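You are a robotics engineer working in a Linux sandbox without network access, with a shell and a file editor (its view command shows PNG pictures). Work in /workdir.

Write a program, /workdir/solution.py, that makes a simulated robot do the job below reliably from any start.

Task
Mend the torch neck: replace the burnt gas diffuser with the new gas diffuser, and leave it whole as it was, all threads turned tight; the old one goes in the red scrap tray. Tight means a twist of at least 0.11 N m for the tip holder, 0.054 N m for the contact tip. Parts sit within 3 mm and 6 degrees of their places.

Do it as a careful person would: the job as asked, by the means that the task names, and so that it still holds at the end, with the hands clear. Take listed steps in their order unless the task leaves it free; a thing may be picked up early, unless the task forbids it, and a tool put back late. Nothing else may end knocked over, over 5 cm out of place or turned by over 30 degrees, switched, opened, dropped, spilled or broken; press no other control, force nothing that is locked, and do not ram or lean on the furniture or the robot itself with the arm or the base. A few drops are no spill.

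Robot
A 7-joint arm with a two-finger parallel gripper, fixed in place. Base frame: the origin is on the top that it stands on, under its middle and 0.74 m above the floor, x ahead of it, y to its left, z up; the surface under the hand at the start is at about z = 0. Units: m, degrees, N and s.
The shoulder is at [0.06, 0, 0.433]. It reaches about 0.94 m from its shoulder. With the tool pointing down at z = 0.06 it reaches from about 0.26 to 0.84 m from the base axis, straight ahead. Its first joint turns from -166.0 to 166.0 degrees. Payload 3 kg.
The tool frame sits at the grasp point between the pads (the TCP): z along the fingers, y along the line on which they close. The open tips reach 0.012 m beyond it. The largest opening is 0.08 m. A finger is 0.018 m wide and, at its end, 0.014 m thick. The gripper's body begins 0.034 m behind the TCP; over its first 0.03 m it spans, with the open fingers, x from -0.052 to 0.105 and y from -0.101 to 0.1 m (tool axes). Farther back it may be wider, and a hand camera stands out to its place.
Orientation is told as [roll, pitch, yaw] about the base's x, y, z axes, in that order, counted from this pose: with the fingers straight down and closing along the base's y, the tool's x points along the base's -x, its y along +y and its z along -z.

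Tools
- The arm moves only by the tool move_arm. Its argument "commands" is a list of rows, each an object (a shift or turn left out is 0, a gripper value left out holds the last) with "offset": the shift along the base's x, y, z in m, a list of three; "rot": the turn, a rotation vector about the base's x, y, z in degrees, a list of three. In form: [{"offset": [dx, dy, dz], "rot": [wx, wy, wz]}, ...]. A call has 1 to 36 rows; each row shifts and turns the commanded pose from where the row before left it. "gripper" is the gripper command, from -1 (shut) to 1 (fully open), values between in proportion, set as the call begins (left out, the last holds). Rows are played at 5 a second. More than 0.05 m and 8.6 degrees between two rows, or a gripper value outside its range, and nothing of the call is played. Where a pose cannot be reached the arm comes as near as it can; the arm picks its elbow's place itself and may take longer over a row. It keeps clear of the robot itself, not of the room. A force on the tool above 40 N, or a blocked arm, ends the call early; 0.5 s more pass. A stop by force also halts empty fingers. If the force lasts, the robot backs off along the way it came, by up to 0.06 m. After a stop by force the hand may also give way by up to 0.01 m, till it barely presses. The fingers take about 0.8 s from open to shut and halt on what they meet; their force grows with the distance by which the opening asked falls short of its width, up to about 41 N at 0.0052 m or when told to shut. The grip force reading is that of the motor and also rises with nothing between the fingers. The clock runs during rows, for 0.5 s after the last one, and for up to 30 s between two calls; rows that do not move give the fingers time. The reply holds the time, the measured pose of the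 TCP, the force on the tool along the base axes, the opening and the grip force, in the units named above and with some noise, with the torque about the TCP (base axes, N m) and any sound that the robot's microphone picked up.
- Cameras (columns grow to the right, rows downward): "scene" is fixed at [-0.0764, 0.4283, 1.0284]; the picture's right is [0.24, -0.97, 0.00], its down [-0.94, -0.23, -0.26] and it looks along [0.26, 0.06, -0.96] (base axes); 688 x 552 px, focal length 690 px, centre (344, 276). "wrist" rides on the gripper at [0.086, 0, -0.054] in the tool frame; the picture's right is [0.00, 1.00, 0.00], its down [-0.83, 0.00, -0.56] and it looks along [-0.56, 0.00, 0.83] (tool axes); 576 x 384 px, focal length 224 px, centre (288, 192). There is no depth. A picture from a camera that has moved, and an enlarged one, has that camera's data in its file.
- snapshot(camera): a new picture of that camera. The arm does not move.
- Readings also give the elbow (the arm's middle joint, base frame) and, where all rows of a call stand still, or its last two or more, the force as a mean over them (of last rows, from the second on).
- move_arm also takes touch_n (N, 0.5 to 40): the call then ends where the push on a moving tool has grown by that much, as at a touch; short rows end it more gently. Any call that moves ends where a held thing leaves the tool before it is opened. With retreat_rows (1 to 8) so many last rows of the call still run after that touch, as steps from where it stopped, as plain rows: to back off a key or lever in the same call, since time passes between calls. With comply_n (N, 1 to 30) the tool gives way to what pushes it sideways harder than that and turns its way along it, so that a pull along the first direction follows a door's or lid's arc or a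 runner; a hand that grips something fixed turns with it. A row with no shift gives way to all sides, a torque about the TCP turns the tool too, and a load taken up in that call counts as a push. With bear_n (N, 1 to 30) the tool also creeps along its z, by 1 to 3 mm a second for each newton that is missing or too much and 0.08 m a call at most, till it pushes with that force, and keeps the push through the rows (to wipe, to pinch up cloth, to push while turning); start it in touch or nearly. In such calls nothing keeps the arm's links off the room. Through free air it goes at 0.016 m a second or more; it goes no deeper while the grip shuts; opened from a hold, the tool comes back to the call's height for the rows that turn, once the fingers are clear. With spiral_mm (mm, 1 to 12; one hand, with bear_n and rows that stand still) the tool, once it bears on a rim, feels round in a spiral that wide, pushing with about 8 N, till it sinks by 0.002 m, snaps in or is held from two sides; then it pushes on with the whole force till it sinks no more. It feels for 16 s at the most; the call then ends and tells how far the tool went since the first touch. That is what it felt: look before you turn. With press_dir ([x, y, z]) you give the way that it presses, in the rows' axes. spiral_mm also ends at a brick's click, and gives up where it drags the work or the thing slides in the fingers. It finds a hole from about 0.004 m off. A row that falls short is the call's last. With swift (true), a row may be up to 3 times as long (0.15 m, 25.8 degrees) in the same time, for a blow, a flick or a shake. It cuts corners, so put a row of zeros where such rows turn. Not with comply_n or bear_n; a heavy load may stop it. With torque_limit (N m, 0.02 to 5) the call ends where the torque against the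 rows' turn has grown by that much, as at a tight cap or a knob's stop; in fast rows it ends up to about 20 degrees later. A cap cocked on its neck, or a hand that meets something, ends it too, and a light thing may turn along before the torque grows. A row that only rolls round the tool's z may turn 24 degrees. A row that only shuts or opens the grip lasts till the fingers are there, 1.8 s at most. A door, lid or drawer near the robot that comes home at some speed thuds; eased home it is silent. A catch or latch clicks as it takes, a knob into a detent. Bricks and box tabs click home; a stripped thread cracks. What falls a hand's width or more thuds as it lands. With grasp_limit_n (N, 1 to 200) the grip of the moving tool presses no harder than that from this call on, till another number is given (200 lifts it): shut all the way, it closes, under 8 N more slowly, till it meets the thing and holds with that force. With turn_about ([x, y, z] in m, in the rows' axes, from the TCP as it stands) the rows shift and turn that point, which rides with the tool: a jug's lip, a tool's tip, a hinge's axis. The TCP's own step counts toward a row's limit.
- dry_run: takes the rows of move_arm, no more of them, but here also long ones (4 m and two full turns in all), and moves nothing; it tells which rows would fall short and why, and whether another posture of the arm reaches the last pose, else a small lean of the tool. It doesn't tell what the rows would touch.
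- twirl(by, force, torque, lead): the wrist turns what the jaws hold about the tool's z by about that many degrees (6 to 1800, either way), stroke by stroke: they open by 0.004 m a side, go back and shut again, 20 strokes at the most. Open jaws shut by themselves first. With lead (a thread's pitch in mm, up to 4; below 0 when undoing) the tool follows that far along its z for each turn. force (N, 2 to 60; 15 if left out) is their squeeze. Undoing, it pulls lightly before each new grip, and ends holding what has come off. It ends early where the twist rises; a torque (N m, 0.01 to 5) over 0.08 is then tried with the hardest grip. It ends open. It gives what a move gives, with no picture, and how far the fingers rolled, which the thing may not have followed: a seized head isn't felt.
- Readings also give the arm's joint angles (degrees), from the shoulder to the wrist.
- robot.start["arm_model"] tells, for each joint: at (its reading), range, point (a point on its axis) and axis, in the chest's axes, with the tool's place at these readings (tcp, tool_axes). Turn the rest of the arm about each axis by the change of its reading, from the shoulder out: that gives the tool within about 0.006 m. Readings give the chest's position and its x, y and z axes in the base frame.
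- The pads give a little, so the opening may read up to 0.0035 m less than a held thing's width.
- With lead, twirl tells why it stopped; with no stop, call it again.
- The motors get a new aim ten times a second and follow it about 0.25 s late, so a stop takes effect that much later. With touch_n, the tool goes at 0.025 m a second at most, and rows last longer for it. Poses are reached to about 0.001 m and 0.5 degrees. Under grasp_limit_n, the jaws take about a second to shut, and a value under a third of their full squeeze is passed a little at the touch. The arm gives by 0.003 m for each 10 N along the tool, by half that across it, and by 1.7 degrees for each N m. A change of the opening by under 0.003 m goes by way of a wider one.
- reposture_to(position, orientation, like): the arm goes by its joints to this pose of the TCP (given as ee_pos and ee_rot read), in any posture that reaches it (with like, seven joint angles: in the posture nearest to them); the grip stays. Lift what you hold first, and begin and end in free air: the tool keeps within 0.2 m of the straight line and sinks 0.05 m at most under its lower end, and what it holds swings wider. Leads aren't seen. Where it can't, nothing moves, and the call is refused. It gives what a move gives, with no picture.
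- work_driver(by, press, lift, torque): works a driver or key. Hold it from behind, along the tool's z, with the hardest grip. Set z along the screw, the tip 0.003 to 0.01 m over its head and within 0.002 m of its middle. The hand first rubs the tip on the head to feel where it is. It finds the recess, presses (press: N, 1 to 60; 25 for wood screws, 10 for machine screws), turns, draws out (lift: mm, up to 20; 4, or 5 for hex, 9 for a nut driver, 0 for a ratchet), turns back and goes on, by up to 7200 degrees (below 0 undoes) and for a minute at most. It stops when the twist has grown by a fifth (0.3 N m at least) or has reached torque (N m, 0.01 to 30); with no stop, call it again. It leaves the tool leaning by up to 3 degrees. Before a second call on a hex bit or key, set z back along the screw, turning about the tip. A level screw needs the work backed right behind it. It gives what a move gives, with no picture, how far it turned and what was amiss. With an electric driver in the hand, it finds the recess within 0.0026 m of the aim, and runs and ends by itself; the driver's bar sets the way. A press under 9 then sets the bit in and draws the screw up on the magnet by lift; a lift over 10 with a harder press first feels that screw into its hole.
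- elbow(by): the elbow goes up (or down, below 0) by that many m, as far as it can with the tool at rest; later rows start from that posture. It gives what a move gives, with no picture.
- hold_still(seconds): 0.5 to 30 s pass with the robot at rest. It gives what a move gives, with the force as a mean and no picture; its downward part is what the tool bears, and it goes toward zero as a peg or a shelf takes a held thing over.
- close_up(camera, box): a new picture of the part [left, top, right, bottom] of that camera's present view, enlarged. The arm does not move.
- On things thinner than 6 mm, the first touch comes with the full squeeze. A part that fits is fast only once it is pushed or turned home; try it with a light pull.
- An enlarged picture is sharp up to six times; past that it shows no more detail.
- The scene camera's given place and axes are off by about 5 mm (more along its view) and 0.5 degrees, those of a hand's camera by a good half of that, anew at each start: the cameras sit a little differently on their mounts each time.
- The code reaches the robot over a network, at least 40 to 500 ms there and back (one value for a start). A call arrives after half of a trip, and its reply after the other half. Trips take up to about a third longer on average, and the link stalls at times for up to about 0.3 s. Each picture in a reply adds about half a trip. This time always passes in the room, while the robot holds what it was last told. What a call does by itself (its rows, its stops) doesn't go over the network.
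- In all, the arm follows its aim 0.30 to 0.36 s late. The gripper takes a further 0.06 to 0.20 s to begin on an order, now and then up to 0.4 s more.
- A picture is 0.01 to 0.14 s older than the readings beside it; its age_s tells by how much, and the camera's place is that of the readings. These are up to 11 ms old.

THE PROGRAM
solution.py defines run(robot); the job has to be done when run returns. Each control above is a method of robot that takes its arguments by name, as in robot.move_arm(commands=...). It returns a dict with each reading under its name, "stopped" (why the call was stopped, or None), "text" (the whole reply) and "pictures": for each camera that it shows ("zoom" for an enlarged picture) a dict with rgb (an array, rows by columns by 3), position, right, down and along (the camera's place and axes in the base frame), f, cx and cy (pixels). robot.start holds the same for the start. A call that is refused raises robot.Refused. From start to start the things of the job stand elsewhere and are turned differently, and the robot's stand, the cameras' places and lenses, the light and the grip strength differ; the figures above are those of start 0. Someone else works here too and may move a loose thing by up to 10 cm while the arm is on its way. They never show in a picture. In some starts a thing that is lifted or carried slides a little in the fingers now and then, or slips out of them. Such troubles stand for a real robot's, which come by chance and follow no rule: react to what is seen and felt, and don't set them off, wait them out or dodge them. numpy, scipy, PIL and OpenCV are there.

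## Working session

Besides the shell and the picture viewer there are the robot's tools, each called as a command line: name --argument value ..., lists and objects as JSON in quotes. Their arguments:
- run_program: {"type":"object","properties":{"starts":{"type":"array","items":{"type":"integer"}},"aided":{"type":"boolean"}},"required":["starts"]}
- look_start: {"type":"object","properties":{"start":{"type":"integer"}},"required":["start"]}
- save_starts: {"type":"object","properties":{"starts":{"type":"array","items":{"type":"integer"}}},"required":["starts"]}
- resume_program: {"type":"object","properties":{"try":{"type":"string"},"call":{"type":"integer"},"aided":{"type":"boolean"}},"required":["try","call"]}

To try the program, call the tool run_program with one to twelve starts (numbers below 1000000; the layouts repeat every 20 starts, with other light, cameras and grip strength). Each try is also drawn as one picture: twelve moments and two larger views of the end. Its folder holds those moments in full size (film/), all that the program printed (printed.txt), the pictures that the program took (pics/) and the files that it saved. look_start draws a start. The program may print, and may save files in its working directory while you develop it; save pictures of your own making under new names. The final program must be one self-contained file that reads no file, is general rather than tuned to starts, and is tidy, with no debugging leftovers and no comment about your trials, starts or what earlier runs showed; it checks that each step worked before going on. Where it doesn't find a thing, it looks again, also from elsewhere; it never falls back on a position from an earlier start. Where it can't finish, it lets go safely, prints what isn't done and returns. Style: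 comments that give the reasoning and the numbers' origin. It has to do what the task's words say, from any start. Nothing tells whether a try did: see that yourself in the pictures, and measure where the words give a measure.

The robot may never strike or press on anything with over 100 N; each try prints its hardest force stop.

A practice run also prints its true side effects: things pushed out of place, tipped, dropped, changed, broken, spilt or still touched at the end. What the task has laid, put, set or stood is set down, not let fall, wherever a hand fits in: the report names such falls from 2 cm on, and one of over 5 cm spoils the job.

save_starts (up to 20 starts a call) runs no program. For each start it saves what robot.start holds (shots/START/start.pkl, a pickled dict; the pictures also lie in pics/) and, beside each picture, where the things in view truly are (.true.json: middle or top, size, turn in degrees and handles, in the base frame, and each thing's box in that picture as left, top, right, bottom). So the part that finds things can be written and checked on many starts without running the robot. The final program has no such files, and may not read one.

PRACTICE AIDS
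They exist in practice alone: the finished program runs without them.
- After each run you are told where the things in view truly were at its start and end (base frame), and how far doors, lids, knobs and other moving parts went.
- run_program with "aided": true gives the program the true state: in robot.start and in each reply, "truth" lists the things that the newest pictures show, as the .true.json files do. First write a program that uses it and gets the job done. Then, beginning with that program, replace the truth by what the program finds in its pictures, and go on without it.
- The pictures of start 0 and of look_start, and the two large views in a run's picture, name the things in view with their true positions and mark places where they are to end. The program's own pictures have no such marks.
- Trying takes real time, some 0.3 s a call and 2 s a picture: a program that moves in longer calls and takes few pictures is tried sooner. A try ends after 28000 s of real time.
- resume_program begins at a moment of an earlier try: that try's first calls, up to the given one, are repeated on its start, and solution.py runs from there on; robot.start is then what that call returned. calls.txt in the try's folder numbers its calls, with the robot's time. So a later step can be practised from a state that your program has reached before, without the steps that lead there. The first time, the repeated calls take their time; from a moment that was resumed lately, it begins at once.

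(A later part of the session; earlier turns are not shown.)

run_program --starts '[2,5,17,3,16,8]' --aided true

```text
start 2: the program ran to its end; ended at 673 s after 275 calls; force stops 0; side effects: none; picture: runs/034_start2/film.png
truly, at the start (base frame, m): new gas diffuser middle [0.817, 0.187, 0.022], turned -7.0 degrees; gas nozzle middle [0.55, 0.19, 0.133], turned 0.0 degrees; red scrap tray top [0.38, 0.278, 0.004], turned 39.0 degrees
truly, at the end (base frame, m): new gas diffuser middle [0.688, 0.091, 0.008], turned -26.0 degrees; spatter ring middle [0.55, 0.19, 0.121], turned 0.0 degrees; tip holder middle [0.452, 0.375, 0.009], turned -93.0 degrees; contact tip middle [0.475, 0.375, 0.007], turned -93.0 degrees; gas nozzle middle [0.553, 0.031, 0.049], turned -138.0 degrees; burnt gas diffuser middle [0.55, 0.19, 0.108], turned 0.0 degrees; red scrap tray top [0.379, 0.277, 0.004], turned 39.0 degrees; leaflet middle [0.558, 0.487, 0.133], turned 1.0 degrees; scrap tray middle [0.379, 0.277, 0.015], turned 39.0 degrees
nozzle True ([0.548, 0.031, 0.049], 0)
nozzle True ([0.553, 0.031, 0.049], 0)
new diffuser True ([0.688, 0.091, 0.008], 180)
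Trying again: the hand cannot get there.
Trying again: the hand cannot get there.
Trying again: the hand cannot get there.
Trying again: the hand cannot get there.
tip holder False ([0.452, 0.375, 0.009], 95)

start 5: the program ran to its end; ended at 775 s after 272 calls; force stops 0; side effects: torch nozzle on the floor; picture: runs/034_start5/film.png
truly, at the start (base frame, m): new gas diffuser middle [0.347, 0.147, 0.008], turned -20.0 degrees; contact tip middle [0.24, 0.4, 0.161], turned -90.0 degrees; gas nozzle middle [0.24, 0.4, 0.133], turned -90.0 degrees; red scrap tray top [0.15, 0.565, 0.004], turned -119.0 degrees; scrap tray middle [0.15, 0.565, 0.015], turned -119.0 degrees
truly, at the end (base frame, m): spatter ring middle [0.24, 0.4, 0.121], turned -90.0 degrees; tip holder middle [0.24, 0.4, 0.138], turned -90.0 degrees; contact tip middle [0.24, 0.4, 0.161], turned -90.0 degrees; burnt gas diffuser middle [0.24, 0.4, 0.108], turned -90.0 degrees; red scrap tray top [0.15, 0.565, 0.004], turned -119.0 degrees; scrap tray middle [0.15, 0.565, 0.015], turned -119.0 degrees
nozzle True ([0.039, 0.399, 0.049], 0)
Trying again: the hand cannot get there.
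Trying again: the hand cannot get there.
Trying again: the hand cannot get there.
Trying again: the hand cannot get there.
nozzle False ([0.196, -0.332, -0.726], 90)

start 17: the program ran to its end; ended at 190 s after 84 calls; force stops 0; side effects: torch nozzle is still touched; picture: runs/034_start17/film.png
truly, at the start (base frame, m): new gas diffuser middle [0.26, 0.272, 0.022], turned -49.0 degrees; contact tip middle [0.24, 0.4, 0.161], turned -90.0 degrees; gas nozzle middle [0.24, 0.4, 0.133], turned -90.0 degrees; red scrap tray top [0.286, 0.679, 0.004], turned -51.0 degrees
truly, at the end (base frame, m): new gas diffuser middle [0.26, 0.272, 0.022], turned -49.0 degrees; gas nozzle middle [0.393, 0.397, 0.084], turned 130.0 degrees; red scrap tray top [0.286, 0.679, 0.004], turned -51.0 degrees; leaflet middle [0.603, 0.492, 0.133], turned -84.0 degrees; scrap tray middle [0.286, 0.679, 0.015], turned -51.0 degrees
Trying again: the nozzle did not touch down where it should.
Trying again: the nozzle did not touch down where it should.
Trying again: the nozzle did not touch down where it should.
Trying again: the nozzle did not touch down where it should.
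nozzle False ([0.393, 0.397, 0.084], 0)

start 3: the program ran to its end; ended at 861 s after 410 calls; force stops 0; side effects: none; picture: runs/034_start3/film.png
truly, at the start (base frame, m): new gas diffuser middle [0.26, 0.357, 0.008], turned -111.0 degrees; contact tip middle [0.19, 0.45, 0.161], turned -90.0 degrees; gas nozzle middle [0.19, 0.45, 0.133], turned -90.0 degrees; red scrap tray top [0.249, 0.681, 0.004], turned -55.0 degrees
truly, at the end (base frame, m): new gas diffuser middle [0.35, 0.45, 0.008], turned -31.0 degrees; spatter ring middle [0.19, 0.45, 0.121], turned -90.0 degrees; tip holder middle [0.162, 0.44, 0.017], turned 165.0 degrees; contact tip middle [0.184, 0.443, 0.015], turned 165.0 degrees; gas nozzle middle [0.029, 0.449, 0.049], turned -76.0 degrees; burnt gas diffuser middle [0.19, 0.45, 0.108], turned -90.0 degrees; red scrap tray top [0.249, 0.682, 0.004], turned -55.0 degrees; scrap tray middle [0.249, 0.682, 0.015], turned -55.0 degrees
Trying again: stopped in row 1: the held thing left the tool; the commanded pose is now the measured one.
Trying again: the jaws did not get the nozzle.
Trying again: it slipped out of the fingers.
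Trying again: the nozzle has slid in the fingers.
nozzle True ([0.03, 0.453, 0.049], 0)
Trying again: the nozzle is not where it was.
nozzle True ([0.029, 0.449, 0.049], 0)
new diffuser True ([0.35, 0.45, 0.008], 0)
tip holder True ([0.294, 0.312, 0.013], 0)
Trying again: the tip holder is not where it was.
Trying again: the tip holder needs another grip.
Trying again: the hand cannot get there.
Trying again: the hand cannot get there.
Trying again: the hand cannot get there.
Trying again: the hand cannot get there.
tip holder False ([0.162, 0.44, 0.017], 95)

start 16: the program ran to its end; ended at 1734 s after 882 calls; force stops 0; side effects: none; picture: runs/034_start16/film.png
truly, at the start (base frame, m): new gas diffuser middle [0.397, 0.058, 0.008], turned 103.0 degrees; contact tip middle [0.523, 0.255, 0.161], turned -135.0 degrees; gas nozzle middle [0.523, 0.255, 0.133], turned -135.0 degrees; red scrap tray top [0.663, 0.466, 0.004], turned -158.0 degrees
truly, at the end (base frame, m): new gas diffuser middle [0.344, 0.237, 0.008], turned 82.0 degrees; spatter ring middle [0.657, 0.095, 0.005], turned 96.0 degrees; tip holder middle [0.45, -0.01, 0.013], turned -85.0 degrees; contact tip middle [0.45, -0.01, 0.036], turned -85.0 degrees; gas nozzle middle [0.422, 0.374, 0.049], turned -158.0 degrees; burnt gas diffuser middle [0.523, 0.254, 0.108], turned -135.0 degrees; red scrap tray top [0.663, 0.467, 0.004], turned -158.0 degrees; scrap tray middle [0.663, 0.467, 0.015], turned -158.0 degrees; leaflet middle [0.827, 0.138, 0.133], turned -129.0 degrees
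nozzle True ([0.423, 0.375, 0.049], 0)
nozzle True ([0.422, 0.374, 0.049], 0)
new diffuser True ([0.344, 0.237, 0.008], 180)
Trying again: the jaws did not get the tip holder.
Trying again: the jaws did not get the tip holder.
Trying again: the jaws did not get the tip holder.
Trying again: the jaws did not get the tip holder.
Trying again: it slipped out of the fingers.
Trying again: the tip holder needs another grip.
Trying again: the arm fell short.
tip holder True ([0.511, 0.097, 0.013], 0)
Trying again: it slipped out of the fingers.
Trying again: the arm fell short.
Trying again: the tip holder has slid in the fingers.
tip holder True ([0.45, -0.01, 0.013], 0)
Trying again: the hand cannot get there.
Trying again: the hand cannot get there.
Trying again: the hand cannot get there.
Trying again: the hand cannot get there.
spatter ring False ([0.657, 0.095, 0.005], 180)

start 8: the program ran to its end; ended at 280 s after 113 calls; force stops 0; side effects: none; picture: runs/034_start8/film.png
truly, at the start (base frame, m): new gas diffuser middle [0.0, 0.455, 0.008], turned 132.0 degrees; contact tip middle [0.09, 0.55, 0.161], turned -90.0 degrees; gas nozzle middle [0.09, 0.55, 0.133], turned -90.0 degrees; red scrap tray top [-0.007, 0.809, 0.004], turned -73.0 degrees
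truly, at the end (base frame, m): new gas diffuser middle [0.0, 0.455, 0.008], turned 132.0 degrees; spatter ring middle [0.09, 0.55, 0.121], turned -90.0 degrees; tip holder middle [0.09, 0.55, 0.138], turned -90.0 degrees; contact tip middle [0.09, 0.55, 0.161], turned -90.0 degrees; gas nozzle middle [0.224, 0.66, 0.014], turned -89.0 degrees; burnt gas diffuser middle [0.09, 0.55, 0.108], turned -90.0 degrees; red scrap tray top [-0.007, 0.809, 0.004], turned -73.0 degrees; leaflet middle [0.368, 0.498, 0.133], turned -108.0 degrees; scrap tray middle [-0.007, 0.809, 0.015], turned -73.0 degrees
nozzle True ([-0.069, 0.59, 0.049], 0)
Trying again: the nozzle is not where it was.
Trying again: the hand cannot get there.
Trying again: the hand cannot get there.
Trying again: the hand cannot get there.
Trying again: the hand cannot get there.
nozzle False ([0.224, 0.66, 0.014], 90)
```

```bash
cd /workdir; ls work/src; wc -l work/src/*; cat work/build.sh; cat work/tr.sh; ls runs | tail -30
```

```text
a_head.py
b_parts.py
b_sight.py
c_arm.py
d_room.py
e_look.py
f_job.py
z_dev.py
z_drops.py
z_survey.py
z_torture.py
    73 work/src/a_head.py
   229 work/src/b_parts.py
   197 work/src/b_sight.py
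   193 work/src/c_arm.py
   120 work/src/d_room.py
   293 work/src/e_look.py
   530 work/src/f_job.py
   101 work/src/z_dev.py
     9 work/src/z_drops.py
    92 work/src/z_survey.py
    42 work/src/z_torture.py
  1879 total
#!/bin/bash
cd /workdir/work/src
cat a_head.py c_arm.py d_room.py b_sight.py b_parts.py e_look.py f_job.py > /workdir/solution.py
for x in "$@"; do cat z_$x.py >> /workdir/solution.py; done
python -c "import ast;ast.parse(open('/workdir/solution.py').read())" && wc -l /workdir/solution.py
python -m pyflakes /workdir/solution.py 2>/dev/null | head
#!/bin/bash
# compact trace
sed -e 's/stopped in row \([0-9]*\): the force on the tool changed by as much as was ask/row \1 touch/' -e 's/stopped in row \([0-9]*\): the torque grew by the amount asked.*/row \1 twist/' -e "s/the force on the tool passed its limit at 40 N.*/FORCE40/" -e 's/ move_arm//' -e 's/None None None F None Tz 0 w None//' "$1/trace.txt" | cut -c1-230
030_start16
030_start17
030_start2
030_start3
030_start4
030_start5
030_start6
030_start7
031_start2
032_start20
032_start21
032_start26
033_start0
033_start1
033_start14
033_start15
033_start16
033_start17
033_start2
033_start3
033_start4
033_start5
033_start6
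033_start7
034_start16
034_start17
034_start2
034_start3
034_start5
034_start8
```

```bash
cd /workdir; cat work/src/a_head.py work/src/c_arm.py work/src/d_room.py
```

```text
"""Mend a torch neck: swap its burnt gas diffuser for the new one.

From the bottom up, the torch's upright stem carries the diffuser, a spatter ring, the tip holder (on a thread, with
the contact tip screwed into it) and, over them all, the nozzle (a push fit). The robot stands the nozzle, the holder
and the ring on the bench, sets the burnt diffuser into the scrap tray, and builds the torch up again with the new one.

Big things are found by their colours, the parts by matching their outlines to the edges in the hand camera's
pictures. Each part is looked at before it is taken from the bench, while it is held and after it is put; when it is
not as expected, it is set down or searched for, and its step starts over. Units are m, degrees and N.
"""
from collections import Counter, namedtuple
from functools import cached_property, lru_cache, partial
from itertools import chain, islice, product

import cv2
import numpy as np
from scipy.spatial import ConvexHull
from scipy.spatial.transform import Rotation

UP = np.array([0.0, 0.0, 1.0])


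class Trouble(Exception):
    """A step did not work; the caller may look again and retry."""


class Jolt(Trouble):
    """The robot stopped a call at its force limit."""


class Failure(Exception):
    """A step cannot be done."""


def heading(degrees):
    """The level unit vector at this angle from the base's x."""
    return np.array([np.cos(np.radians(degrees)), np.sin(np.radians(degrees)), 0.0])


def bearing(vector):
    return float(np.degrees(np.arctan2(vector[1], vector[0])))


def wrap(degrees):
    return (degrees + 180.0) % 360.0 - 180.0


def unit(vector):
    return vector / np.linalg.norm(vector, axis=-1, keepdims=True)


def at_height(point, z):
    return np.array([point[0], point[1], z], float)


def spin(degrees):
    return Rotation.from_euler('z', degrees, degrees=True).as_matrix()


def box(*values):
    """All combinations of these xs, ys and zs; of two each, they are a box's corners."""
    return np.array(list(product(*values)), float)


def cost_of(option):
    return option[0]


def cheapest(options):
    """The things of a list of options (cost, thing), in the order of their costs."""
    return [thing for _, thing in sorted(options, key=cost_of)]


# ---------------------------------------------------------------- the arm

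SHOULDER = np.array([0.06, 0.0, 0.433])
TOOL_DOWN = np.diag([-1.0, 1.0, -1.0])
# From the arm's model: the wrist's centre lies 0.207 m behind the TCP and 0.088 m aside; upper arm and forearm
# are 0.327 and 0.393 m long. The elbow's stops leave 0.20 to 0.72 m between shoulder and wrist; keep inside that.
WRIST_BACK, WRIST_ASIDE, UPPER_ARM, FOREARM = 0.207, 0.088, 0.327, 0.393
WRIST_NEAREST, WRIST_FARTHEST = 0.235, 0.690
# The last joint reads about (bearing of the TCP - yaw) and runs from -209 to 119 degrees: so yaw - bearing may
# lie in this range, with a reserve for the elbow's swing.
YAW_RANGE = (-105.0, 195.0)
FINGER_REACH = 0.012
# The thinnest thing gripped reads 0.01 m, so jaws that read less than this are empty.
EMPTY = 0.006


@lru_cache(maxsize=4096)
def tool_axes(roll, pitch, yaw):
    return Rotation.from_euler('xyz', [roll, pitch, yaw], degrees=True).as_matrix() @ TOOL_DOWN


class Pose(namedtuple('Pose', 'p yaw pitch roll', defaults=(0.0, 0.0))):
    """A place of the TCP with a yaw that counts whole turns. Pitch is the lean about the jaws' closing line."""

    @property
    def axes(self):
        return tool_axes(self.roll, self.pitch, self.yaw)

    def moved(self, shift):
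        return self._replace(p=self.p + shift)

    def at_height(self, z):
        return self._replace(p=at_height(self.p, z))

    def backed(self, distance):
        return self.moved(-distance * self.axes[:, 2])

    def towards(self, other, share):
        return Pose(*(a + (b - a) * share for a, b in zip(self, other)))

    def resembles(self, other):
        """Whether the two are within 0.02 m and about 20 degrees."""
        return np.linalg.norm(self.p - other.p) < 0.02 and abs(self.axes - other.axes).max() < 0.35


def line(start, end, step=0.04, turn=8.0):
    """The poses of a straight move, one a row; a row may shift 0.05 m and turn 8.6 degrees at the most."""
    angle = np.hypot(abs(end.yaw - start.yaw) + abs(end.roll - start.roll), end.pitch - start.pitch)
    count = int(np.ceil(max(np.linalg.norm(end.p - start.p) / step, angle / turn, 1)))
    return [start.towards(end, (i + 1) / count) for i in range(count)]


def arm_points(pose):
    """Wrist centre and elbow for this pose, with the elbow upright."""
    along = pose.axes[:, 2]
    flange = pose.p - WRIST_BACK * along
    out = flange - SHOULDER
    wrist = flange - WRIST_ASIDE * unit(out - (out @ along) * along)
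    span = np.linalg.norm(wrist - SHOULDER)
    line = (wrist - SHOULDER) / span
    run = (span ** 2 + UPPER_ARM ** 2 - FOREARM ** 2) / (2 * span)
    rise = np.sqrt(max(UPPER_ARM ** 2 - run ** 2, 0.0))
    return wrist, SHOULDER + run * line + rise * unit(UP - line[2] * line)


def overreach(pose):
    """How far the wrist lies beyond (+) or short of (-) its comfortable range."""
    span = np.linalg.norm(arm_points(pose)[0] - SHOULDER)
    return span - np.clip(span, WRIST_NEAREST, WRIST_FARTHEST)


def within_reach(pose):
    """The pose, shifted to or from the base as far as the reach needs."""
    outward = heading(bearing(pose.p - SHOULDER))
    for _ in range(8):
        excess = overreach(pose)
        if abs(excess) < 0.0005:
            break
        pose = pose.moved(-excess * outward)
    return pose


def yaws_like(yaw, point, period=360.0):
    """All yaws, equal to this one but for whole periods, that the last joint allows at that point."""
    low, high = bearing(point - SHOULDER) + np.array(YAW_RANGE)
    return np.arange(low + (yaw - low) % period, high, period)


class Arm:
    """Moves the tool and keeps account of the commanded pose, which the robot does not tell."""

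    def __init__(self, robot):
        self.robot = robot
        self.reply = robot.start
        self.holding = False
        self.opening = self.width
        self.take_over()

    @property
    def axes(self):
        return tool_axes(*self.reply['ee_rot'])

    @property
    def p(self):
        return np.array(self.reply['ee_pos'], float)

    @property
    def width(self):
        return self.reply['grip_width']

    def take_over(self):
        """After a call that ended early, the commanded pose is where the tool is. The last joint tells which
        whole turn the yaw is in."""
        roll, pitch, yaw = self.reply['ee_rot']
        about = bearing(self.p - SHOULDER) - self.reply['joint angles'][6]
        self.aim = Pose(self.p, about + wrap(yaw - about), pitch, roll)
        self.arrivals = 1

    def rows(self, poses):
        return [{'offset': (pose.p - before.p).tolist(),
                 'rot': Rotation.from_matrix(pose.axes @ before.axes.T).as_rotvec(degrees=True).tolist()}
                for before, pose in zip([self.aim] + poses, poses)]

    def play(self, poses, **options):
        """Plays the poses; tells whether a touch or a twist ended them early."""
        for first in range(0, len(poses), 36):
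            batch = poses[first:first + 36]
            self.reply = self.robot.move_arm(commands=self.rows(batch), **options)
            stop, fell_short = self.reply['stopped'] or '', 'out of reach' in self.reply['text']
            self.aim = batch[-1]
            if stop or fell_short or 'bear_n' in options:
                self.take_over()
            if self.holding and (self.width < EMPTY or 'left the tool' in stop):
                self.holding = False
                raise Trouble('it slipped out of the fingers')
            if 'passed its limit' in stop:
                raise Jolt('the force on the hand was too high')
            if stop and ('touch_n' in options or 'torque_limit' in options or 'bear_n' in options):
                return True
            if stop or fell_short:
                raise Trouble(stop or 'the arm fell short')
        return False

    def go(self, pose, step=0.04, turn=8.0, rest=0, **options):
        return self.play(line(self.aim, pose, step, turn) + [pose] * rest, **options)

    def shift(self, dz, **options):
        return self.go(self.aim.moved(dz * UP), **options)

    def arrive(self, path):
        """Plays a path through free air. The tool then rests within some 0.5 mm of its command, on either side:
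        the mean of these misses is the error of the account."""
        self.play(path + path[-1:])
        self.arrivals += 1
        self.aim = self.aim.moved((self.p - self.aim.p) / min(self.arrivals, 10))

    def open(self, width):
        self.holding, self.opening = False, width
        self.play([self.aim], gripper=float(np.clip(width / 0.04 - 1, -1, 1)))

    def shut(self):
        """First slowly, under 8 N, so as to flick nothing away; then with the full force. That is as high as the
        robot's force limit, so squeezing a fixed part may end the call: the jaws are then told once more."""
        self.play([self.aim], gripper=-1.0, grasp_limit_n=7)
        try:
            self.play([self.aim], gripper=-1.0, grasp_limit_n=200)
        except Jolt:
            self.play([self.aim], gripper=-1.0)

    def give_way(self):
        """Takes the side load off the tool: the arm gives 0.00015 m for each newton across it."""
        self.go(self.aim.moved(0.00015 * at_height(self.reply['force'], 0.0)))

    def can_play(self, poses):
        """Asks the robot whether a path is within its joints' range and clear of its own body."""
        picked = [poses[i] for i in np.unique(np.linspace(0, len(poses) - 1, 30).round().astype(int))]
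        try:
            return 'fall short' not in self.robot.dry_run(commands=self.rows(picked))['text']
        except self.robot.Refused:
            return False

    def reposture(self, pose):
        """Goes by the joints to a downward pose high over the bench, with the elbow upright; tells whether it could."""
        turn = bearing(pose.p - SHOULDER)
        try:
            self.reply = self.robot.reposture_to(position=pose.p.tolist(), orientation=[0, 0, wrap(pose.yaw)],
                                                 like=[turn, 0, 0, 110, 0, 70, turn - pose.yaw])
        except self.robot.Refused:
            return False
        self.take_over()
        return True


# ---------------------------------------------------------------- keeping clear

class Solid:
    """A convex obstacle."""

    def __init__(self, corners):
        self.planes = np.unique(ConvexHull(corners).equations.round(6), axis=0)
        self.low, self.high = corners.min(axis=0), corners.max(axis=0)

    def distance(self, points):
        """Distance outside the solid; at its edges it comes out somewhat too small, which is the safe side."""
        return (self.planes[:, :3] @ points.T + self.planes[:, 3:]).max(axis=0)


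def placed(corners, origin, yaw):
    return corners @ spin(yaw).T + at_height(origin, 0.0)


# The robot's pedestal with its foot and its post, as measured in the scene pictures.
PEDESTAL = [Solid(box((-0.18, 0.155), (-0.135, 0.225), (0.0, 0.1))),
            Solid(box((-0.1, 0.14), (-0.1, 0.1), (0.1, 0.5))),
            Solid(box((-0.2, -0.12), (0.14, 0.22), (0.1, 1.2)))]


def grid(xs, ys, zs, step=0.014):
    """Points that fill a box."""
    return box(*(np.linspace(a, b, int(np.ceil(abs(b - a) / step)) + 1) for a, b in (xs, ys, zs)))


def shell(xs, ys, zs):
    """Points on the front and the sides of a box in tool axes, too close for the torch's stem to pass between."""
    points = grid(xs, ys, zs, 0.009)
    return points[(points == points.max(axis=0)).any(axis=1) | (points == points.min(axis=0))[:, :2].any(axis=1)]


# The hand in tool axes, as measured in the scene camera's pictures: palm, the box beside it, the camera, its stalk,
# the handle over the palm and the round wrist. All reach far back, to cover the way in along the fingers too.
HAND = np.vstack([shell((-0.022, 0.022), (-0.102, 0.102), (-0.034, -0.13)),
                  shell((-0.054, -0.022), (-0.017, 0.017), (-0.046, -0.13)),
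                  shell((0.074, 0.11), (-0.014, 0.014), (-0.052, -0.14)),
                  shell((0.022, 0.074), (-0.006, 0.006), (-0.07, -0.14)),
                  shell((-0.038, 0.038), (-0.088, -0.025), (-0.113, -0.18)),
                  [0.046 * heading(angle) - back * UP for angle in range(0, 360, 12)
                   for back in np.arange(0.11, 0.25, 0.012)]])


@lru_cache(maxsize=64)
def finger_points(opening):
    """The fingers in tool axes: 0.018 m wide, 0.014 m thick at their ends and twice that at the palm."""
    inner = opening / 2
    finger = np.vstack([grid((-0.009, 0.009), (inner, inner + 0.014), (FINGER_REACH, -0.008), 0.009),
                        grid((-0.011, 0.011), (inner + 0.004, inner + 0.022), (-0.02, -0.02), 0.009),
                        grid((-0.011, 0.011), (inner + 0.008, inner + 0.028), (-0.03, -0.03), 0.009)])
    return np.vstack([finger, finger * [1, -1, 1]])


# The underside of wrist and forearm, which are 0.06 m thick about their axis and bulge to 0.11 m at the sides:
# the share of the way from the wrist to the elbow, the distance aside, and the height over that axis.
FOREARM_UNDERSIDE = np.vstack([box(np.arange(-0.15, 0.6, 0.05), np.linspace(-0.08, 0.08, 7), (-0.06,)),
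                               box(np.arange(-0.15, 0.6, 0.05), (-0.11, 0.11), (-0.03,))])


def forearm_points(pose):
    wrist, elbow = arm_points(pose)
    return wrist + FOREARM_UNDERSIDE @ [elbow - wrist, heading(bearing(wrist - SHOULDER) + 90), UP]


def gap(points, solids):
    """The least distance of the points from the solids; more than 0.04 m is of no interest."""
    points = np.asfortranarray(points)
    low, high = points.min(axis=0) - 0.04, points.max(axis=0) + 0.04
    return min([0.04] + [solid.distance(points).min() for solid in solids
                         if all(solid.low < high) and all(solid.high > low)])


def in_view(point, eye, solids):
    """Whether no solid is at the point or hides it from the eye."""
    return gap(np.linspace(point, eye, 100), solids + PEDESTAL) > 0


def hand_gap(pose, solids):
    """The least distance of palm, camera and forearm from the bench and the solids."""
    hand = HAND @ pose.axes.T + pose.p
    return min(hand[:, 2].min(), gap(hand, solids + PEDESTAL), gap(forearm_points(pose), solids))


def finger_gap(pose, opening, solids):
    return gap(finger_points(opening) @ pose.axes.T + pose.p, solids + PEDESTAL)


# Paths keep this clear of everything. A long part can slide down by 0.03 m before its end leaves the pads, so a
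# load is lifted by the sum of both before it travels.
CLEARANCE, SLIDE = 0.015, 0.03
LIFT = CLEARANCE + SLIDE


def route(arm, goal, solids, load):
    """Up, across and down to the goal, at the lowest height where hand and load (points in tool axes) stay clear.
    Up and down, and across only if there is no other way, it will do that they stay as clear as at the path's ends."""
    def clearance(pose):
        carried = load @ pose.axes.T
        ends = pose.p + np.vstack([finger_points(arm.width) @ pose.axes.T, carried, carried - SLIDE * UP])
        return min(hand_gap(pose, solids), ends[:, 2].min(), gap(ends, solids + PEDESTAL))

    start = arm.aim
    up, down = (min(CLEARANCE, clearance(end)) for end in (start, goal))
    for across in sorted({CLEARANCE, min(up, down)}, reverse=True):
        for height in np.arange(min(start.p[2], goal.p[2]), 0.5, 0.02):
            high = [end.at_height(max(height, end.p[2])) for end in (start, goal)]
            legs = [(start, high[0], up), (*high, across), (high[1], goal, down)]
            if all(clearance(within_reach(pose)) > least - 0.001 for a, b, least in legs for pose in line(a, b, 0.02)):
                # The arm follows 0.3 s late: a row of rest keeps it from cutting a corner.
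                poses = [within_reach(pose) for a, b, _ in legs for pose in line(a, b) + [b]]
                path = [start]
                for pose in poses[:-2] + [goal]:
                    path += line(path[-1], pose, 0.048, 8.2)
                return path[1:]
    return None
```

```bash
cd /workdir; cat work/src/b_sight.py work/src/b_parts.py
```

```text
# ---------------------------------------------------------------- pictures

class Picture:
    """A picture with its camera. The offset corrects the camera's place; the hand's hulls mark what it hides."""

    def __init__(self, data, offset=0.0, hand=()):
        self.eye = np.array(data['position'], float) + offset
        self.basis = np.array([data['right'], data['down'], data['along']], float)
        self.focal = data['f']
        self.centre = np.array([data['cx'], data['cy']]) - 0.5
        # Logarithms turn light and colour cast into constants; the 6 keeps the grain of dark places down.
        self.log = np.log(np.asarray(data['rgb'], np.float32) + 6)
        self.size = np.array(self.log.shape[1::-1])
        self.visible = np.ones(self.log.shape[:2], np.float32)
        for points in hand:
            cv2.fillConvexPoly(self.visible, cv2.convexHull(self.pixels(points).round().astype(np.int32)), 0.0)
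        self.edge_fields = {}

    def pixels(self, points):
        local = (points - self.eye) @ self.basis.T
        return self.centre + self.focal * local[..., :2] / np.maximum(local[..., 2:], 0.005)

    def read(self, image, pixels):
        """The image's values at these pixels, 0 beyond its border."""
        flat = np.resize(pixels.astype(np.float32), (pixels.size // 2000 + 1, 1000, 2))
        values = cv2.remap(image, flat, None, cv2.INTER_LINEAR).reshape(-1, *image.shape[2:])
        return values[:pixels.size // 2].reshape(*pixels.shape[:-1], *image.shape[2:])

    def at(self, image, points):
        return self.read(image, self.pixels(points))

    @cached_property
    def colours(self):
        """Masks of the things' colours, told from the bench's own green so that light and cast drop out."""
        red, green, blue = cv2.split(cv2.GaussianBlur(self.log, (0, 0), 0.7))
        tints = np.dstack([red - green, blue - green, (red + green + blue) / 3])
        # A cast trades red for blue and leaves their sum, which is about -0.14 on the bench and 0 on grey things.
        greenish = (abs(tints[..., 0] + tints[..., 1] + 0.15) < 0.06) & (abs(tints[..., 0] - tints[..., 1]) < 0.35)
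        red, blue, light = cv2.split(tints - (np.median(tints[greenish], axis=0) if greenish.any() else 0))
        # Measured (red, blue): plate (-0.3, 0.14), rack (0.27, -0.28), tray (1.2, 0.05), paper (0.12, 0.02).
        # Each bound lies about halfway between such a colour and its neighbour's.
        masks = {'teal': (red < -0.13) & (blue > 0.06) & (blue < 0.3) & (blue < -0.75 * red),
                 'tan': (red > 0.15) & (red < 0.5) & (blue < -0.14),
                 'red': (red > 0.55) & (blue > -0.15),
                 'white': (abs(red - 0.13) < 0.1) & (abs(blue - 0.02) < 0.11) & (light > 0.2),
                 'bench': (abs(red) < 0.08) & (abs(blue) < 0.07) & (red + blue < 0.08) & (abs(light + 0.1) < 0.5)}
        # The rack's labels count as rack: they are up to 19 pixels long.
        filled = cv2.morphologyEx(masks['tan'].astype(np.uint8), cv2.MORPH_CLOSE, np.ones((19, 19)))
        masks['tan'] |= (filled > 0) & ~masks['bench']
        return {name: mask * self.visible for name, mask in masks.items()}

    def near(self, colour, pixels):
        """A mask of the places within so many pixels of that colour."""
        return cv2.dilate(self.colours[colour], np.ones((2 * int(pixels) + 1,) * 2))

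    @cached_property
    def specks(self):
        """A mask of what is small and stands out from its surroundings by 15 % in some colour."""
        grey = (self.log * 45).astype(np.uint8)
        odd = cv2.absdiff(grey, cv2.medianBlur(grey, 31)).max(axis=2) > 0.15 * 45
        return cv2.morphologyEx(odd * self.visible, cv2.MORPH_CLOSE, np.ones((9, 9)))

    @cached_property
    def roughness(self):
        """Fine texture, from 0 to 1: about 0.7 on an enlarged knurl and 0.25 on smooth metal."""
        grey = self.log.mean(axis=2)
        fine = abs(cv2.GaussianBlur(grey, (0, 0), 0.5) - cv2.GaussianBlur(grey, (0, 0), 1))
        fine = cv2.GaussianBlur(fine, (0, 0), 2)
        return fine / (fine + 0.02) * self.visible

    def edges(self, blur):
        """The edges as vectors at twice their angle, so that dark-to-light and light-to-dark count alike.
        Their length nears 1 for steps of well over 8 % in brightness."""
        blur = round(max(blur, 0.6), 1)
        if blur not in self.edge_fields:
            down, right = np.gradient(cv2.GaussianBlur(self.log, (0, 0), blur), axis=(0, 1))
            field = np.dstack([(right ** 2 - down ** 2).mean(axis=2), (2 * right * down).mean(axis=2)])
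            field *= 2 * np.pi * (blur ** 2 + 0.5)
            step = np.sqrt(np.linalg.norm(field, axis=2)) + 1e-6
            self.edge_fields[blur] = field * (self.visible / (step * (step + 0.08)))[..., None]
        return self.edge_fields[blur]


def climb(score, seeds, steps, rounds=9):
    """The best-scoring pose near the seeds: the best are tried a step to each side, ever fewer of them and with
    ever smaller steps. The score also gets the step's share of the first, to blur by."""
    around = np.array(list(product((0, -1, 1), repeat=len(steps)))) * np.array(steps)
    poses = np.asarray(seeds, float)
    for share in 0.65 ** np.arange(rounds + 1):
        values = np.concatenate([score(poses[i:i + 3000], share) for i in range(0, len(poses), 3000)])
        best = poses[np.argsort(-values)[:4 + int(60 * share ** 2)]]
        poses = np.unique((best[:, None] + around * share).reshape(-1, len(steps)), axis=0)
    return best[0], float(values.max())


def patch(middle, reach, step):
    """Level places (x, y) that fill a circle."""
    line = np.arange(-(reach // step), reach // step + 1) * step
    places = np.stack(np.meshgrid(line, line), axis=-1).reshape(-1, 2)
    return places[np.linalg.norm(places, axis=1) <= reach] + middle[:2]


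def with_yaws(places, step):
    yaws = np.arange(0, 360, step)
    return np.column_stack([np.repeat(places, len(yaws), axis=0), np.tile(yaws, len(places))])


# ---------------------------------------------------------------- the things on the bench

STEM_TOP = 0.136


def rim(xs, ys, z, out):
    """Points along a level rectangle's sides, that much outside of it."""
    (x0, x1), (y0, y1) = xs, ys
    return np.vstack([grid(xs, (y, y), (z, z), (x1 - x0) / 12) for y in (y0 - out, y1 + out)] +
                     [grid((x, x), ys, (z, z), (y1 - y0) / 8) for x in (x0 - out, x1 + out)])


def sloped(points):
    """Lays level points onto the leaflet's face, which rises 0.26 m over 0.147 m."""
    return np.column_stack([points[:, 0], np.outer(points[:, 1], unit(np.array([0.147, 0.26])))])


class Fixture:
    """A thing known by a coloured rectangular face; all sizes are measured in the pictures."""

    def __init__(self, colour, xs, ys, heights, bodies, lay=lambda points: points, marks=None):
        self.colour, self.bodies, self.marks = colour, bodies, marks
        self.half_sizes = np.ptp([xs, ys], axis=1) / 2
        self.step = min(np.ptp(ys) / 6, 0.03)
        self.inside, self.outside = (
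            lay(np.vstack([rim(xs, ys, z, side * self.step * 0.5 ** i) for z in heights for i in range(4)]))
            for side in (-1, 1))
        self.middle = self.inside.mean(axis=0)

    def score(self, pictures, poses, share):
        """For the share of the outline where the colour ends; against, where it goes on or bench lies inside."""
        def world(points):
            level = (points[:, 0] + 1j * points[:, 1]) * np.exp(1j * np.radians(poses[:, 2:]))
            return np.dstack([level.real + poses[:, :1], level.imag + poses[:, 1:2], 0 * level.real + points[:, 2]])

        inside, outside = world(self.inside), world(self.outside)
        total = 0.0
        for picture in pictures:
            own, pale, bench = (picture.colours[name] for name in (self.colour, 'white', 'bench'))
            within = picture.at(np.dstack([own, bench]), inside)
            beyond = picture.at(picture.visible - np.maximum(1.5 * own, pale), outside)
            outline = (within[..., 0] * beyond).mean(axis=1)
            if self.marks:
                colour, points = self.marks
                outline *= 0.2 + 0.8 * picture.at(picture.near(colour, 2 + 12 * share), world(points)).mean(axis=1)
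            total += outline - within[..., 1].mean(axis=1) / 4
        return total

    def refine(self, pictures, seeds):
        return climb(partial(self.score, pictures), seeds, [self.step, self.step, 6.0], 10)

    def find(self, pictures, middle, reach):
        """Place and yaw of the best match within reach, and its score: up to about 1 for each picture."""
        places = patch(middle, reach, self.step)
        points = np.column_stack([places, np.full(len(places), self.middle[2])])
        seen = sum(picture.at(picture.near(self.colour, 15), points) for picture in pictures)
        seeds = with_yaws(places[seen > 0.5], 10)
        if not len(seeds):
            return None, 0.0
        shift = complex(*self.middle[:2]) * np.exp(1j * np.radians(seeds[:, 2]))
        return self.refine(pictures, seeds - np.column_stack([shift.real, shift.imag, 0 * shift.real]))

    def solids(self, pose):
        return [Solid(placed(body, pose, pose[2])) for body in self.bodies]


# The torch's frame has its origin under the upright stem and x towards the clamp, whose top is white. Its bodies
# are plate, clamp, neck (level, then rising), collar, seat and stem, and the wall, along which it is screwed down.
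TORCH = Fixture('teal', (-0.0405, 0.1375), (-0.044, 0.044), [0.006],
                [box((-0.0405, 0.1375), (-0.044, 0.044), (0, 0.008)),
                 box((0.054, 0.092), (-0.027, 0.027), (0, 0.048)),
                 box((0.092, 0.147), (-0.018, 0.018), (0, 0.046)),
                 box((0.01, 0.054), (-0.01, 0.01), (0.017, 0.042)),
                 np.vstack([box((0.002, 0.03), (-0.01, 0.01), (0.03,)), box((-0.012, 0.012), (-0.01, 0.01), (0.066,))]),
                 box((-0.013, 0.013), (-0.013, 0.013), (0.066, 0.084)),
                 box((-0.009, 0.009), (-0.009, 0.009), (0.084, 0.1)),
                 box((-0.005, 0.005), (-0.005, 0.005), (0.1, STEM_TOP)),
                 box((-1.0, 1.0), (-0.6, -0.465), (0, 1.2))],
                marks=('white', grid((0.058, 0.083), (-0.02, 0.02), (0.055, 0.055))))
RACK = Fixture('tan', (-0.145, 0.145), (-0.035, 0.035), [0.014], [box((-0.145, 0.145), (-0.035, 0.035), (0, 0.014))])
TRAY = Fixture('red', (-0.065, 0.065), (-0.048, 0.048), [0.0, 0.03],
               [box((x, x + 0.005), (-0.048, 0.048), (0, 0.03)) for x in (-0.065, 0.06)] +
               [box((-0.065, 0.065), (y, y + 0.005), (0, 0.03)) for y in (-0.048, 0.043)])
# Floor and wall are as pale as the leaflet, but lack its teal drawings.
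LEAFLET = Fixture('white', (-0.21, 0.21), (0.0, 0.3), [0.0],
                  [np.vstack([box((-0.21, 0.21), (0, 0.193), (0,)), box((-0.21, 0.21), (0.14, 0.153), (0.265,))])],
                  sloped, ('teal', sloped(np.vstack([box((0.12, 0.155, 0.19), (0.052, 0.085), (0,)),
                                                     [(0.065, 0.042, 0), (-0.127, 0.188, 0)]]))))


# ---------------------------------------------------------------- the torch's parts

Sighting = namedtuple('Sighting', 'score foot axis')


class Hold(namedtuple('Hold', 'foot axis')):
    """A held part's foot and axis, in tool axes."""

    @property
    def lean(self):
        """The tool's pitch at which the part is upright; it lies level at a pitch of 90 degrees less."""
        return float(np.degrees(np.arctan2(self.axis[0], -self.axis[2])))


def stands(pose):
    return pose.axis[2] > 0.9


def best_of(sightings):
    return max(sightings, key=lambda seen: seen.score, default=Sighting(0.0, None, UP))


def level(height):
    """A floor of one height."""
    return lambda places: np.full(len(places), height)


class Part:
    """A turned part. Its profile is a list of (radius, height over its foot), as measured in enlarged pictures;
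    seat is its foot's height on the torch, grip the TCP's height over its foot, width what the jaws then read.
    Lying, it is gripped at one of the lying_grips from its foot, best at the first; set down with up to steady
    degrees of tilt, it rights itself. Knurl is the two heights between which it is knurled.
    Foot and axis tell where it rests or, while that is not known, where it was last."""

    def __init__(self, name, profile, bores, seat, grip, width, lying_grips, steady, knurl=None):
        self.name, self.seat, self.grip, self.width = name, seat, grip, width
        self.lying_grips, self.steady, self.knurl = lying_grips, steady, knurl
        self.radius, self.height = np.max(profile, axis=0)
        self.short = self.height < 0.03
        self.known, self.foot, self.axis = False, None, UP
        # Samples along the sides: radius, height, slope, length, left or right.
        flanks = []
        for (r0, z0), (r1, z1) in zip(profile, profile[1:]):
            count = int(np.ceil((z1 - z0) / 0.004))
            flanks += [(r0 + (r1 - r0) * share, z0 + (z1 - z0) * share, (r1 - r0) / (z1 - z0), (z1 - z0) / count, side)
                       for share in (np.arange(count) + 0.5) / count for side in (-1, 1)]
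        self.flanks = np.array(flanks).T
        # Samples round the end faces: radius, height, angle, the way the face looks, whether it is a bore.
        circles = [(*profile[0], -1, 0), (*profile[-1], 1, 0), (bores[0], 0, -1, 1), (bores[1], self.height, 1, 1)]
        self.circles = np.array([(r, z, angle, facing, bore) for r, z, facing, bore in circles if r
                                 for angle in np.linspace(-np.pi, np.pi, 20, endpoint=False) + np.pi / 20]).T

    def rests(self, foot, axis=UP):
        self.known, self.foot, self.axis = True, foot, axis

    def middle(self, pose):
        """The part's middle for anything that has a foot and an axis: itself, a sighting or a hold."""
        return pose.foot + self.height / 2 * pose.axis

    def points(self, pose):
        """Points on a cylinder round the part."""
        across = unit(np.cross(pose.axis, (0.6, 0.8, 0.01)))
        circle = [np.cos(a) * across + np.sin(a) * np.cross(pose.axis, across) for a in np.arange(8) * np.pi / 4]
        return np.array([pose.foot + z * pose.axis + self.radius * out for out in circle
                         for z in np.linspace(0, self.height, 2 + int(self.height / 0.015))])

    def span(self, axes):
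        """The opening that the part takes up between jaws with these axes; they meet 0.04 m of its length at most."""
        along = abs(self.axis @ axes[:, 1])
        return round(self.width * np.sqrt(1 - along ** 2) + min(self.height, 0.04) * along, 3)

    def hold_in(self, tcp, axes):
        """How the part comes to sit in jaws that shut there: they centre it and turn it square to them, while
        along their faces it stays where it is."""
        axis, along = unit(self.axis @ axes * [1, 0, 1]), (tcp - self.foot) @ self.axis
        return Hold((self.foot + along * self.axis - tcp) @ axes * [1, 0, 1] - along * axis, axis)

    def outline(self, feet, axes, eye):
        """For each pose, the part's edges as seen from the eye: short strokes (middles, vectors), none if hidden."""
        high = ((eye - feet) * axes).sum(axis=1, keepdims=True)
        aside = eye - feet - high * axes
        far = np.linalg.norm(aside, axis=1, keepdims=True) + 1e-9
        frame = np.stack([aside / far, np.cross(axes, aside / far), axes], axis=1)
        # A side shows as an edge where its tangent plane passes through the eye.
        r, z, slope, length, side = self.flanks
        cos = (r + slope * (high - z)) / far
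        sin = side * np.sqrt(np.clip(1 - cos ** 2, 0, 1))
        middles = [np.dstack([r * cos, r * sin, z + 0 * cos])]
        strokes = [np.dstack([slope * cos, slope * sin, 1 + 0 * cos]) * (length * (abs(cos) < 1))[..., None]]
        r, z, angle, facing, bore = self.circles
        cos, sin = np.cos(angle), np.sin(angle)
        shown = (facing * (high - z) > 0.2 * far) | ((bore == 0) & (cos * far > r))
        middles.append(np.column_stack([r * cos, r * sin, z]) + 0 * far[..., None])
        strokes.append(np.column_stack([-sin, cos, 0 * r]) * (r * np.pi / 10 * shown)[..., None])
        return feet[:, None] + np.hstack(middles) @ frame, np.hstack(strokes) @ frame

    def match(self, picture, feet, axes, blur):
        """How well the picture's edges run along the outline: about 0 on average, 0.5 to 0.8 on the part."""
        middles, strokes = self.outline(feet, axes + 0 * feet, picture.eye)
        pixels = picture.pixels(middles)
        strokes = (picture.pixels(middles + strokes) - pixels) @ np.array([1, 1j])
        length = abs(strokes) + 1e-9
        edges = picture.read(picture.edges(blur), pixels) @ np.array([1, 1j])
        return -(edges.conj() * strokes ** 2 / length).real.sum(axis=1) / length.sum(axis=1)

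    def match_knurl(self, picture, feet, axes):
        """How much rougher the picture is on the knurled band than before and behind it. A lying part needs that,
        as its shiny sides mirror the bench and its ends are much alike."""
        if not self.knurl:
            return 0.0
        low, high = self.knurl
        z, angle = box((low - 0.004, low + 0.002, (low + high) / 2, high - 0.002, high + 0.004), np.linspace(-1, 1, 5)).T
        side = unit(np.cross(axes, picture.eye - feet))
        local = np.column_stack([self.radius * np.sin(angle), self.radius * np.cos(angle), z])
        rough = picture.at(picture.roughness, feet[:, None] + local @ np.stack([side, np.cross(side, axes), axes], 1))
        on_band = (low < z) & (z < high)
        return (rough[:, on_band].mean(axis=1) - rough[:, ~on_band].mean(axis=1)) * (axes[:, 2] < 0.9)

    def fit(self, picture, posed, seeds, steps):
        """The best match near the seeds; posed turns an array of them into feet and axes. The picture is blurred by
        0.0012 m at first, so that no edge falls between two seeds, and by 0.00025 m in the end."""
        scale = picture.focal / np.linalg.norm(posed(seeds[:1])[0] + self.height / 2 * UP - picture.eye)

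        def score(poses, share):
            feet, axes = posed(poses)
            outline = self.match(picture, feet, axes, scale * max(0.0012 * share, 0.00025))
            return outline + self.match_knurl(picture, feet, axes) / 2

        best, value = climb(score, seeds, steps)
        (foot,), (axis,) = posed(best[None])
        return Sighting(value, foot, axis)

    def resting(self, floor, poses):
        """Feet and axes for poses on the floor: (x, y) stands, (x, y, yaw) lies with its middle there."""
        places = np.column_stack([poses[:, :2], floor(poses[:, :2])])
        if poses.shape[1] == 2:
            return places, UP + 0 * places
        axes = np.column_stack([np.cos(np.radians(poses[:, 2])), np.sin(np.radians(poses[:, 2])), 0 * poses[:, 2]])
        return places + self.radius * UP - axes * self.height / 2, axes

    def fit_resting(self, picture, middle, reach, floor, lying=False):
        """The best match within reach of that place, standing or lying on the floor (a height for each place)."""
        seeds, steps = patch(middle, reach, 0.002), [0.002, 0.002]
        if lying:
            # In one step of turn, the part's ends move by under 0.005 m.
            turn = 180 / round(self.height / 0.003 + 6)
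            seeds, steps = with_yaws(patch(middle, reach, 0.003), turn), [0.003, 0.003, turn]
        return self.fit(picture, partial(self.resting, floor), seeds, steps)

    def fit_leaning(self, picture, seen, floor):
        """The best match near a lying sighting, with one end propped up. The middle rises along its line of sight,
        where the picture has shown it."""
        middle = self.middle(seen)
        ray = (picture.eye - middle) / (picture.eye - middle)[2]

        def posed(poses):
            axes = Rotation.from_euler('yz', poses[:, 2:], degrees=True).apply([1, 0, 0])
            half = self.height / 2 * axes
            middles = middle + poses[:, :2] @ np.eye(3)[:2]
            heights = floor(middles - np.sign(half[:, 2:]) * half) + self.radius + abs(half[:, 2])
            return middles + np.outer(heights - middle[2], ray) - half, axes

        shifts = (-0.004, 0, 0.004)
        seeds = box(shifts, shifts, range(-40, 41, 8), bearing(seen.axis) + np.arange(-15, 16, 5))
        return self.fit(picture, posed, seeds, [0.002, 0.002, 4, 3])

    def fit_freely(self, picture, foot):
        """The best upright match near a fair guess, with the distance from the camera free too: the size tells it."""
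        ray = unit(foot + self.height * UP - picture.eye)
        across = unit(np.cross(ray, picture.basis[1]))
        ways = np.array([across, np.cross(ray, across), ray])
        return self.fit(picture, lambda shifts: (foot + shifts @ ways, UP + 0 * shifts), np.zeros((1, 3)),
                        [0.001, 0.001, 0.005])

    def fit_held(self, picture, tcp, frame, hold):
        """The best match in the jaws. They let the part slide along its axis, and a long one swing about their
        closing line; a little play along that line takes up the camera's error."""
        along = hold.foot @ hold.axis

        def posed(poses):
            axes = Rotation.from_euler('y', poses[:, 1:2], degrees=True).apply(hold.axis)
            feet = hold.foot - along * hold.axis + (along - poses[:, :1]) * axes + poses[:, 2:] * [0, 1, 0]
            return tcp + feet @ frame.T, axes @ frame.T

        slides = np.arange(-0.002, along + self.height + FINGER_REACH, 0.002)
        seeds = box(slides, (0,) if self.short else range(-40, 41, 4), (0,))
        return self.fit(picture, posed, seeds, [0.0015, 0 if self.short else 3, 0.0006])

    def suspects(self, picture, places, floor, lying):
        """Of these places, those that look most like the part in a wide picture, each 0.02 m from the others."""
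        tops = np.column_stack([places, floor(places) + (self.radius if lying else self.height)])
        poses = places[picture.at(picture.specks, tops) > 0.5]
        if lying:
            poses = with_yaws(poses, 20 if self.short else 10)
        scores = np.concatenate([[]] + [self.match(picture, *self.resting(floor, poses[first:first + 3000]), 0.8)
                                        for first in range(0, len(poses), 3000)])
        # A few pixels wide, a part still scores over 0.3.
        while scores.max(initial=0) > 0.3:
            place = poses[scores.argmax(), :2]
            yield at_height(place, floor(place[None])[0])
            scores[np.linalg.norm(poses[:, :2] - place, axis=1) < 0.02] = 0

    def brightness(self, picture, seen):
        """The grey level that a quarter of the part exceeds in the picture."""
        inner = 0.8 * self.points(seen) + 0.2 * self.middle(seen)
        return np.exp(np.percentile(picture.at(picture.log, inner).mean(axis=1), 75))

    def colour_shares(self, picture, seen):
        """How much of the part's core shows each of the big things' colours."""
        core = (self.points(seen) + self.middle(seen)) / 2
        return {colour: picture.at(mask, core).mean() for colour, mask in picture.colours.items()}


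def torch_parts():
    """Nozzle, tip holder with its contact tip, spatter ring, burnt diffuser, new diffuser. The fingertips stay
    0.0015 m clear of what a short part stands on, and the palm 0.006 m clear of a long part's top. The steady tilt
    is about half of that at which the part would topple."""
    nozzle = [(0.0133, 0.0), (0.0133, 0.069), (0.0105, 0.097)]
    holder = [(0.0086, 0.0), (0.0086, 0.023), (0.0058, 0.026), (0.0058, 0.047), (0.003, 0.0532)]
    ring = [(0.0095, 0.0), (0.0095, 0.0086), (0.0088, 0.0092)]
    diffuser = [(0.0094, 0.0), (0.0094, 0.0158)]
    return (Part('nozzle', nozzle, (0.0105, 0.0082), 0.084, 0.070, 0.0263, (0.068, 0.055, 0.04, 0.025, 0.01, 0.085), 5,
                 knurl=(0.008, 0.024)),
            Part('tip holder', holder, (0.005, 0), 0.125, 0.026, 0.0168, (0.043, 0.016, 0.005, 0.036, 0.05), 10),
            Part('spatter ring', ring, (0.0072, 0.0072), 0.116, 0.0135, 0.018, (0.0045,), 30),
            Part('burnt diffuser', diffuser, (0.007, 0.007), 0.1, 0.014, 0.018, (0.008,), 25),
            Part('new diffuser', diffuser, (0.007, 0.007), 0.1, 0.014, 0.018, (0.008,), 25))
```

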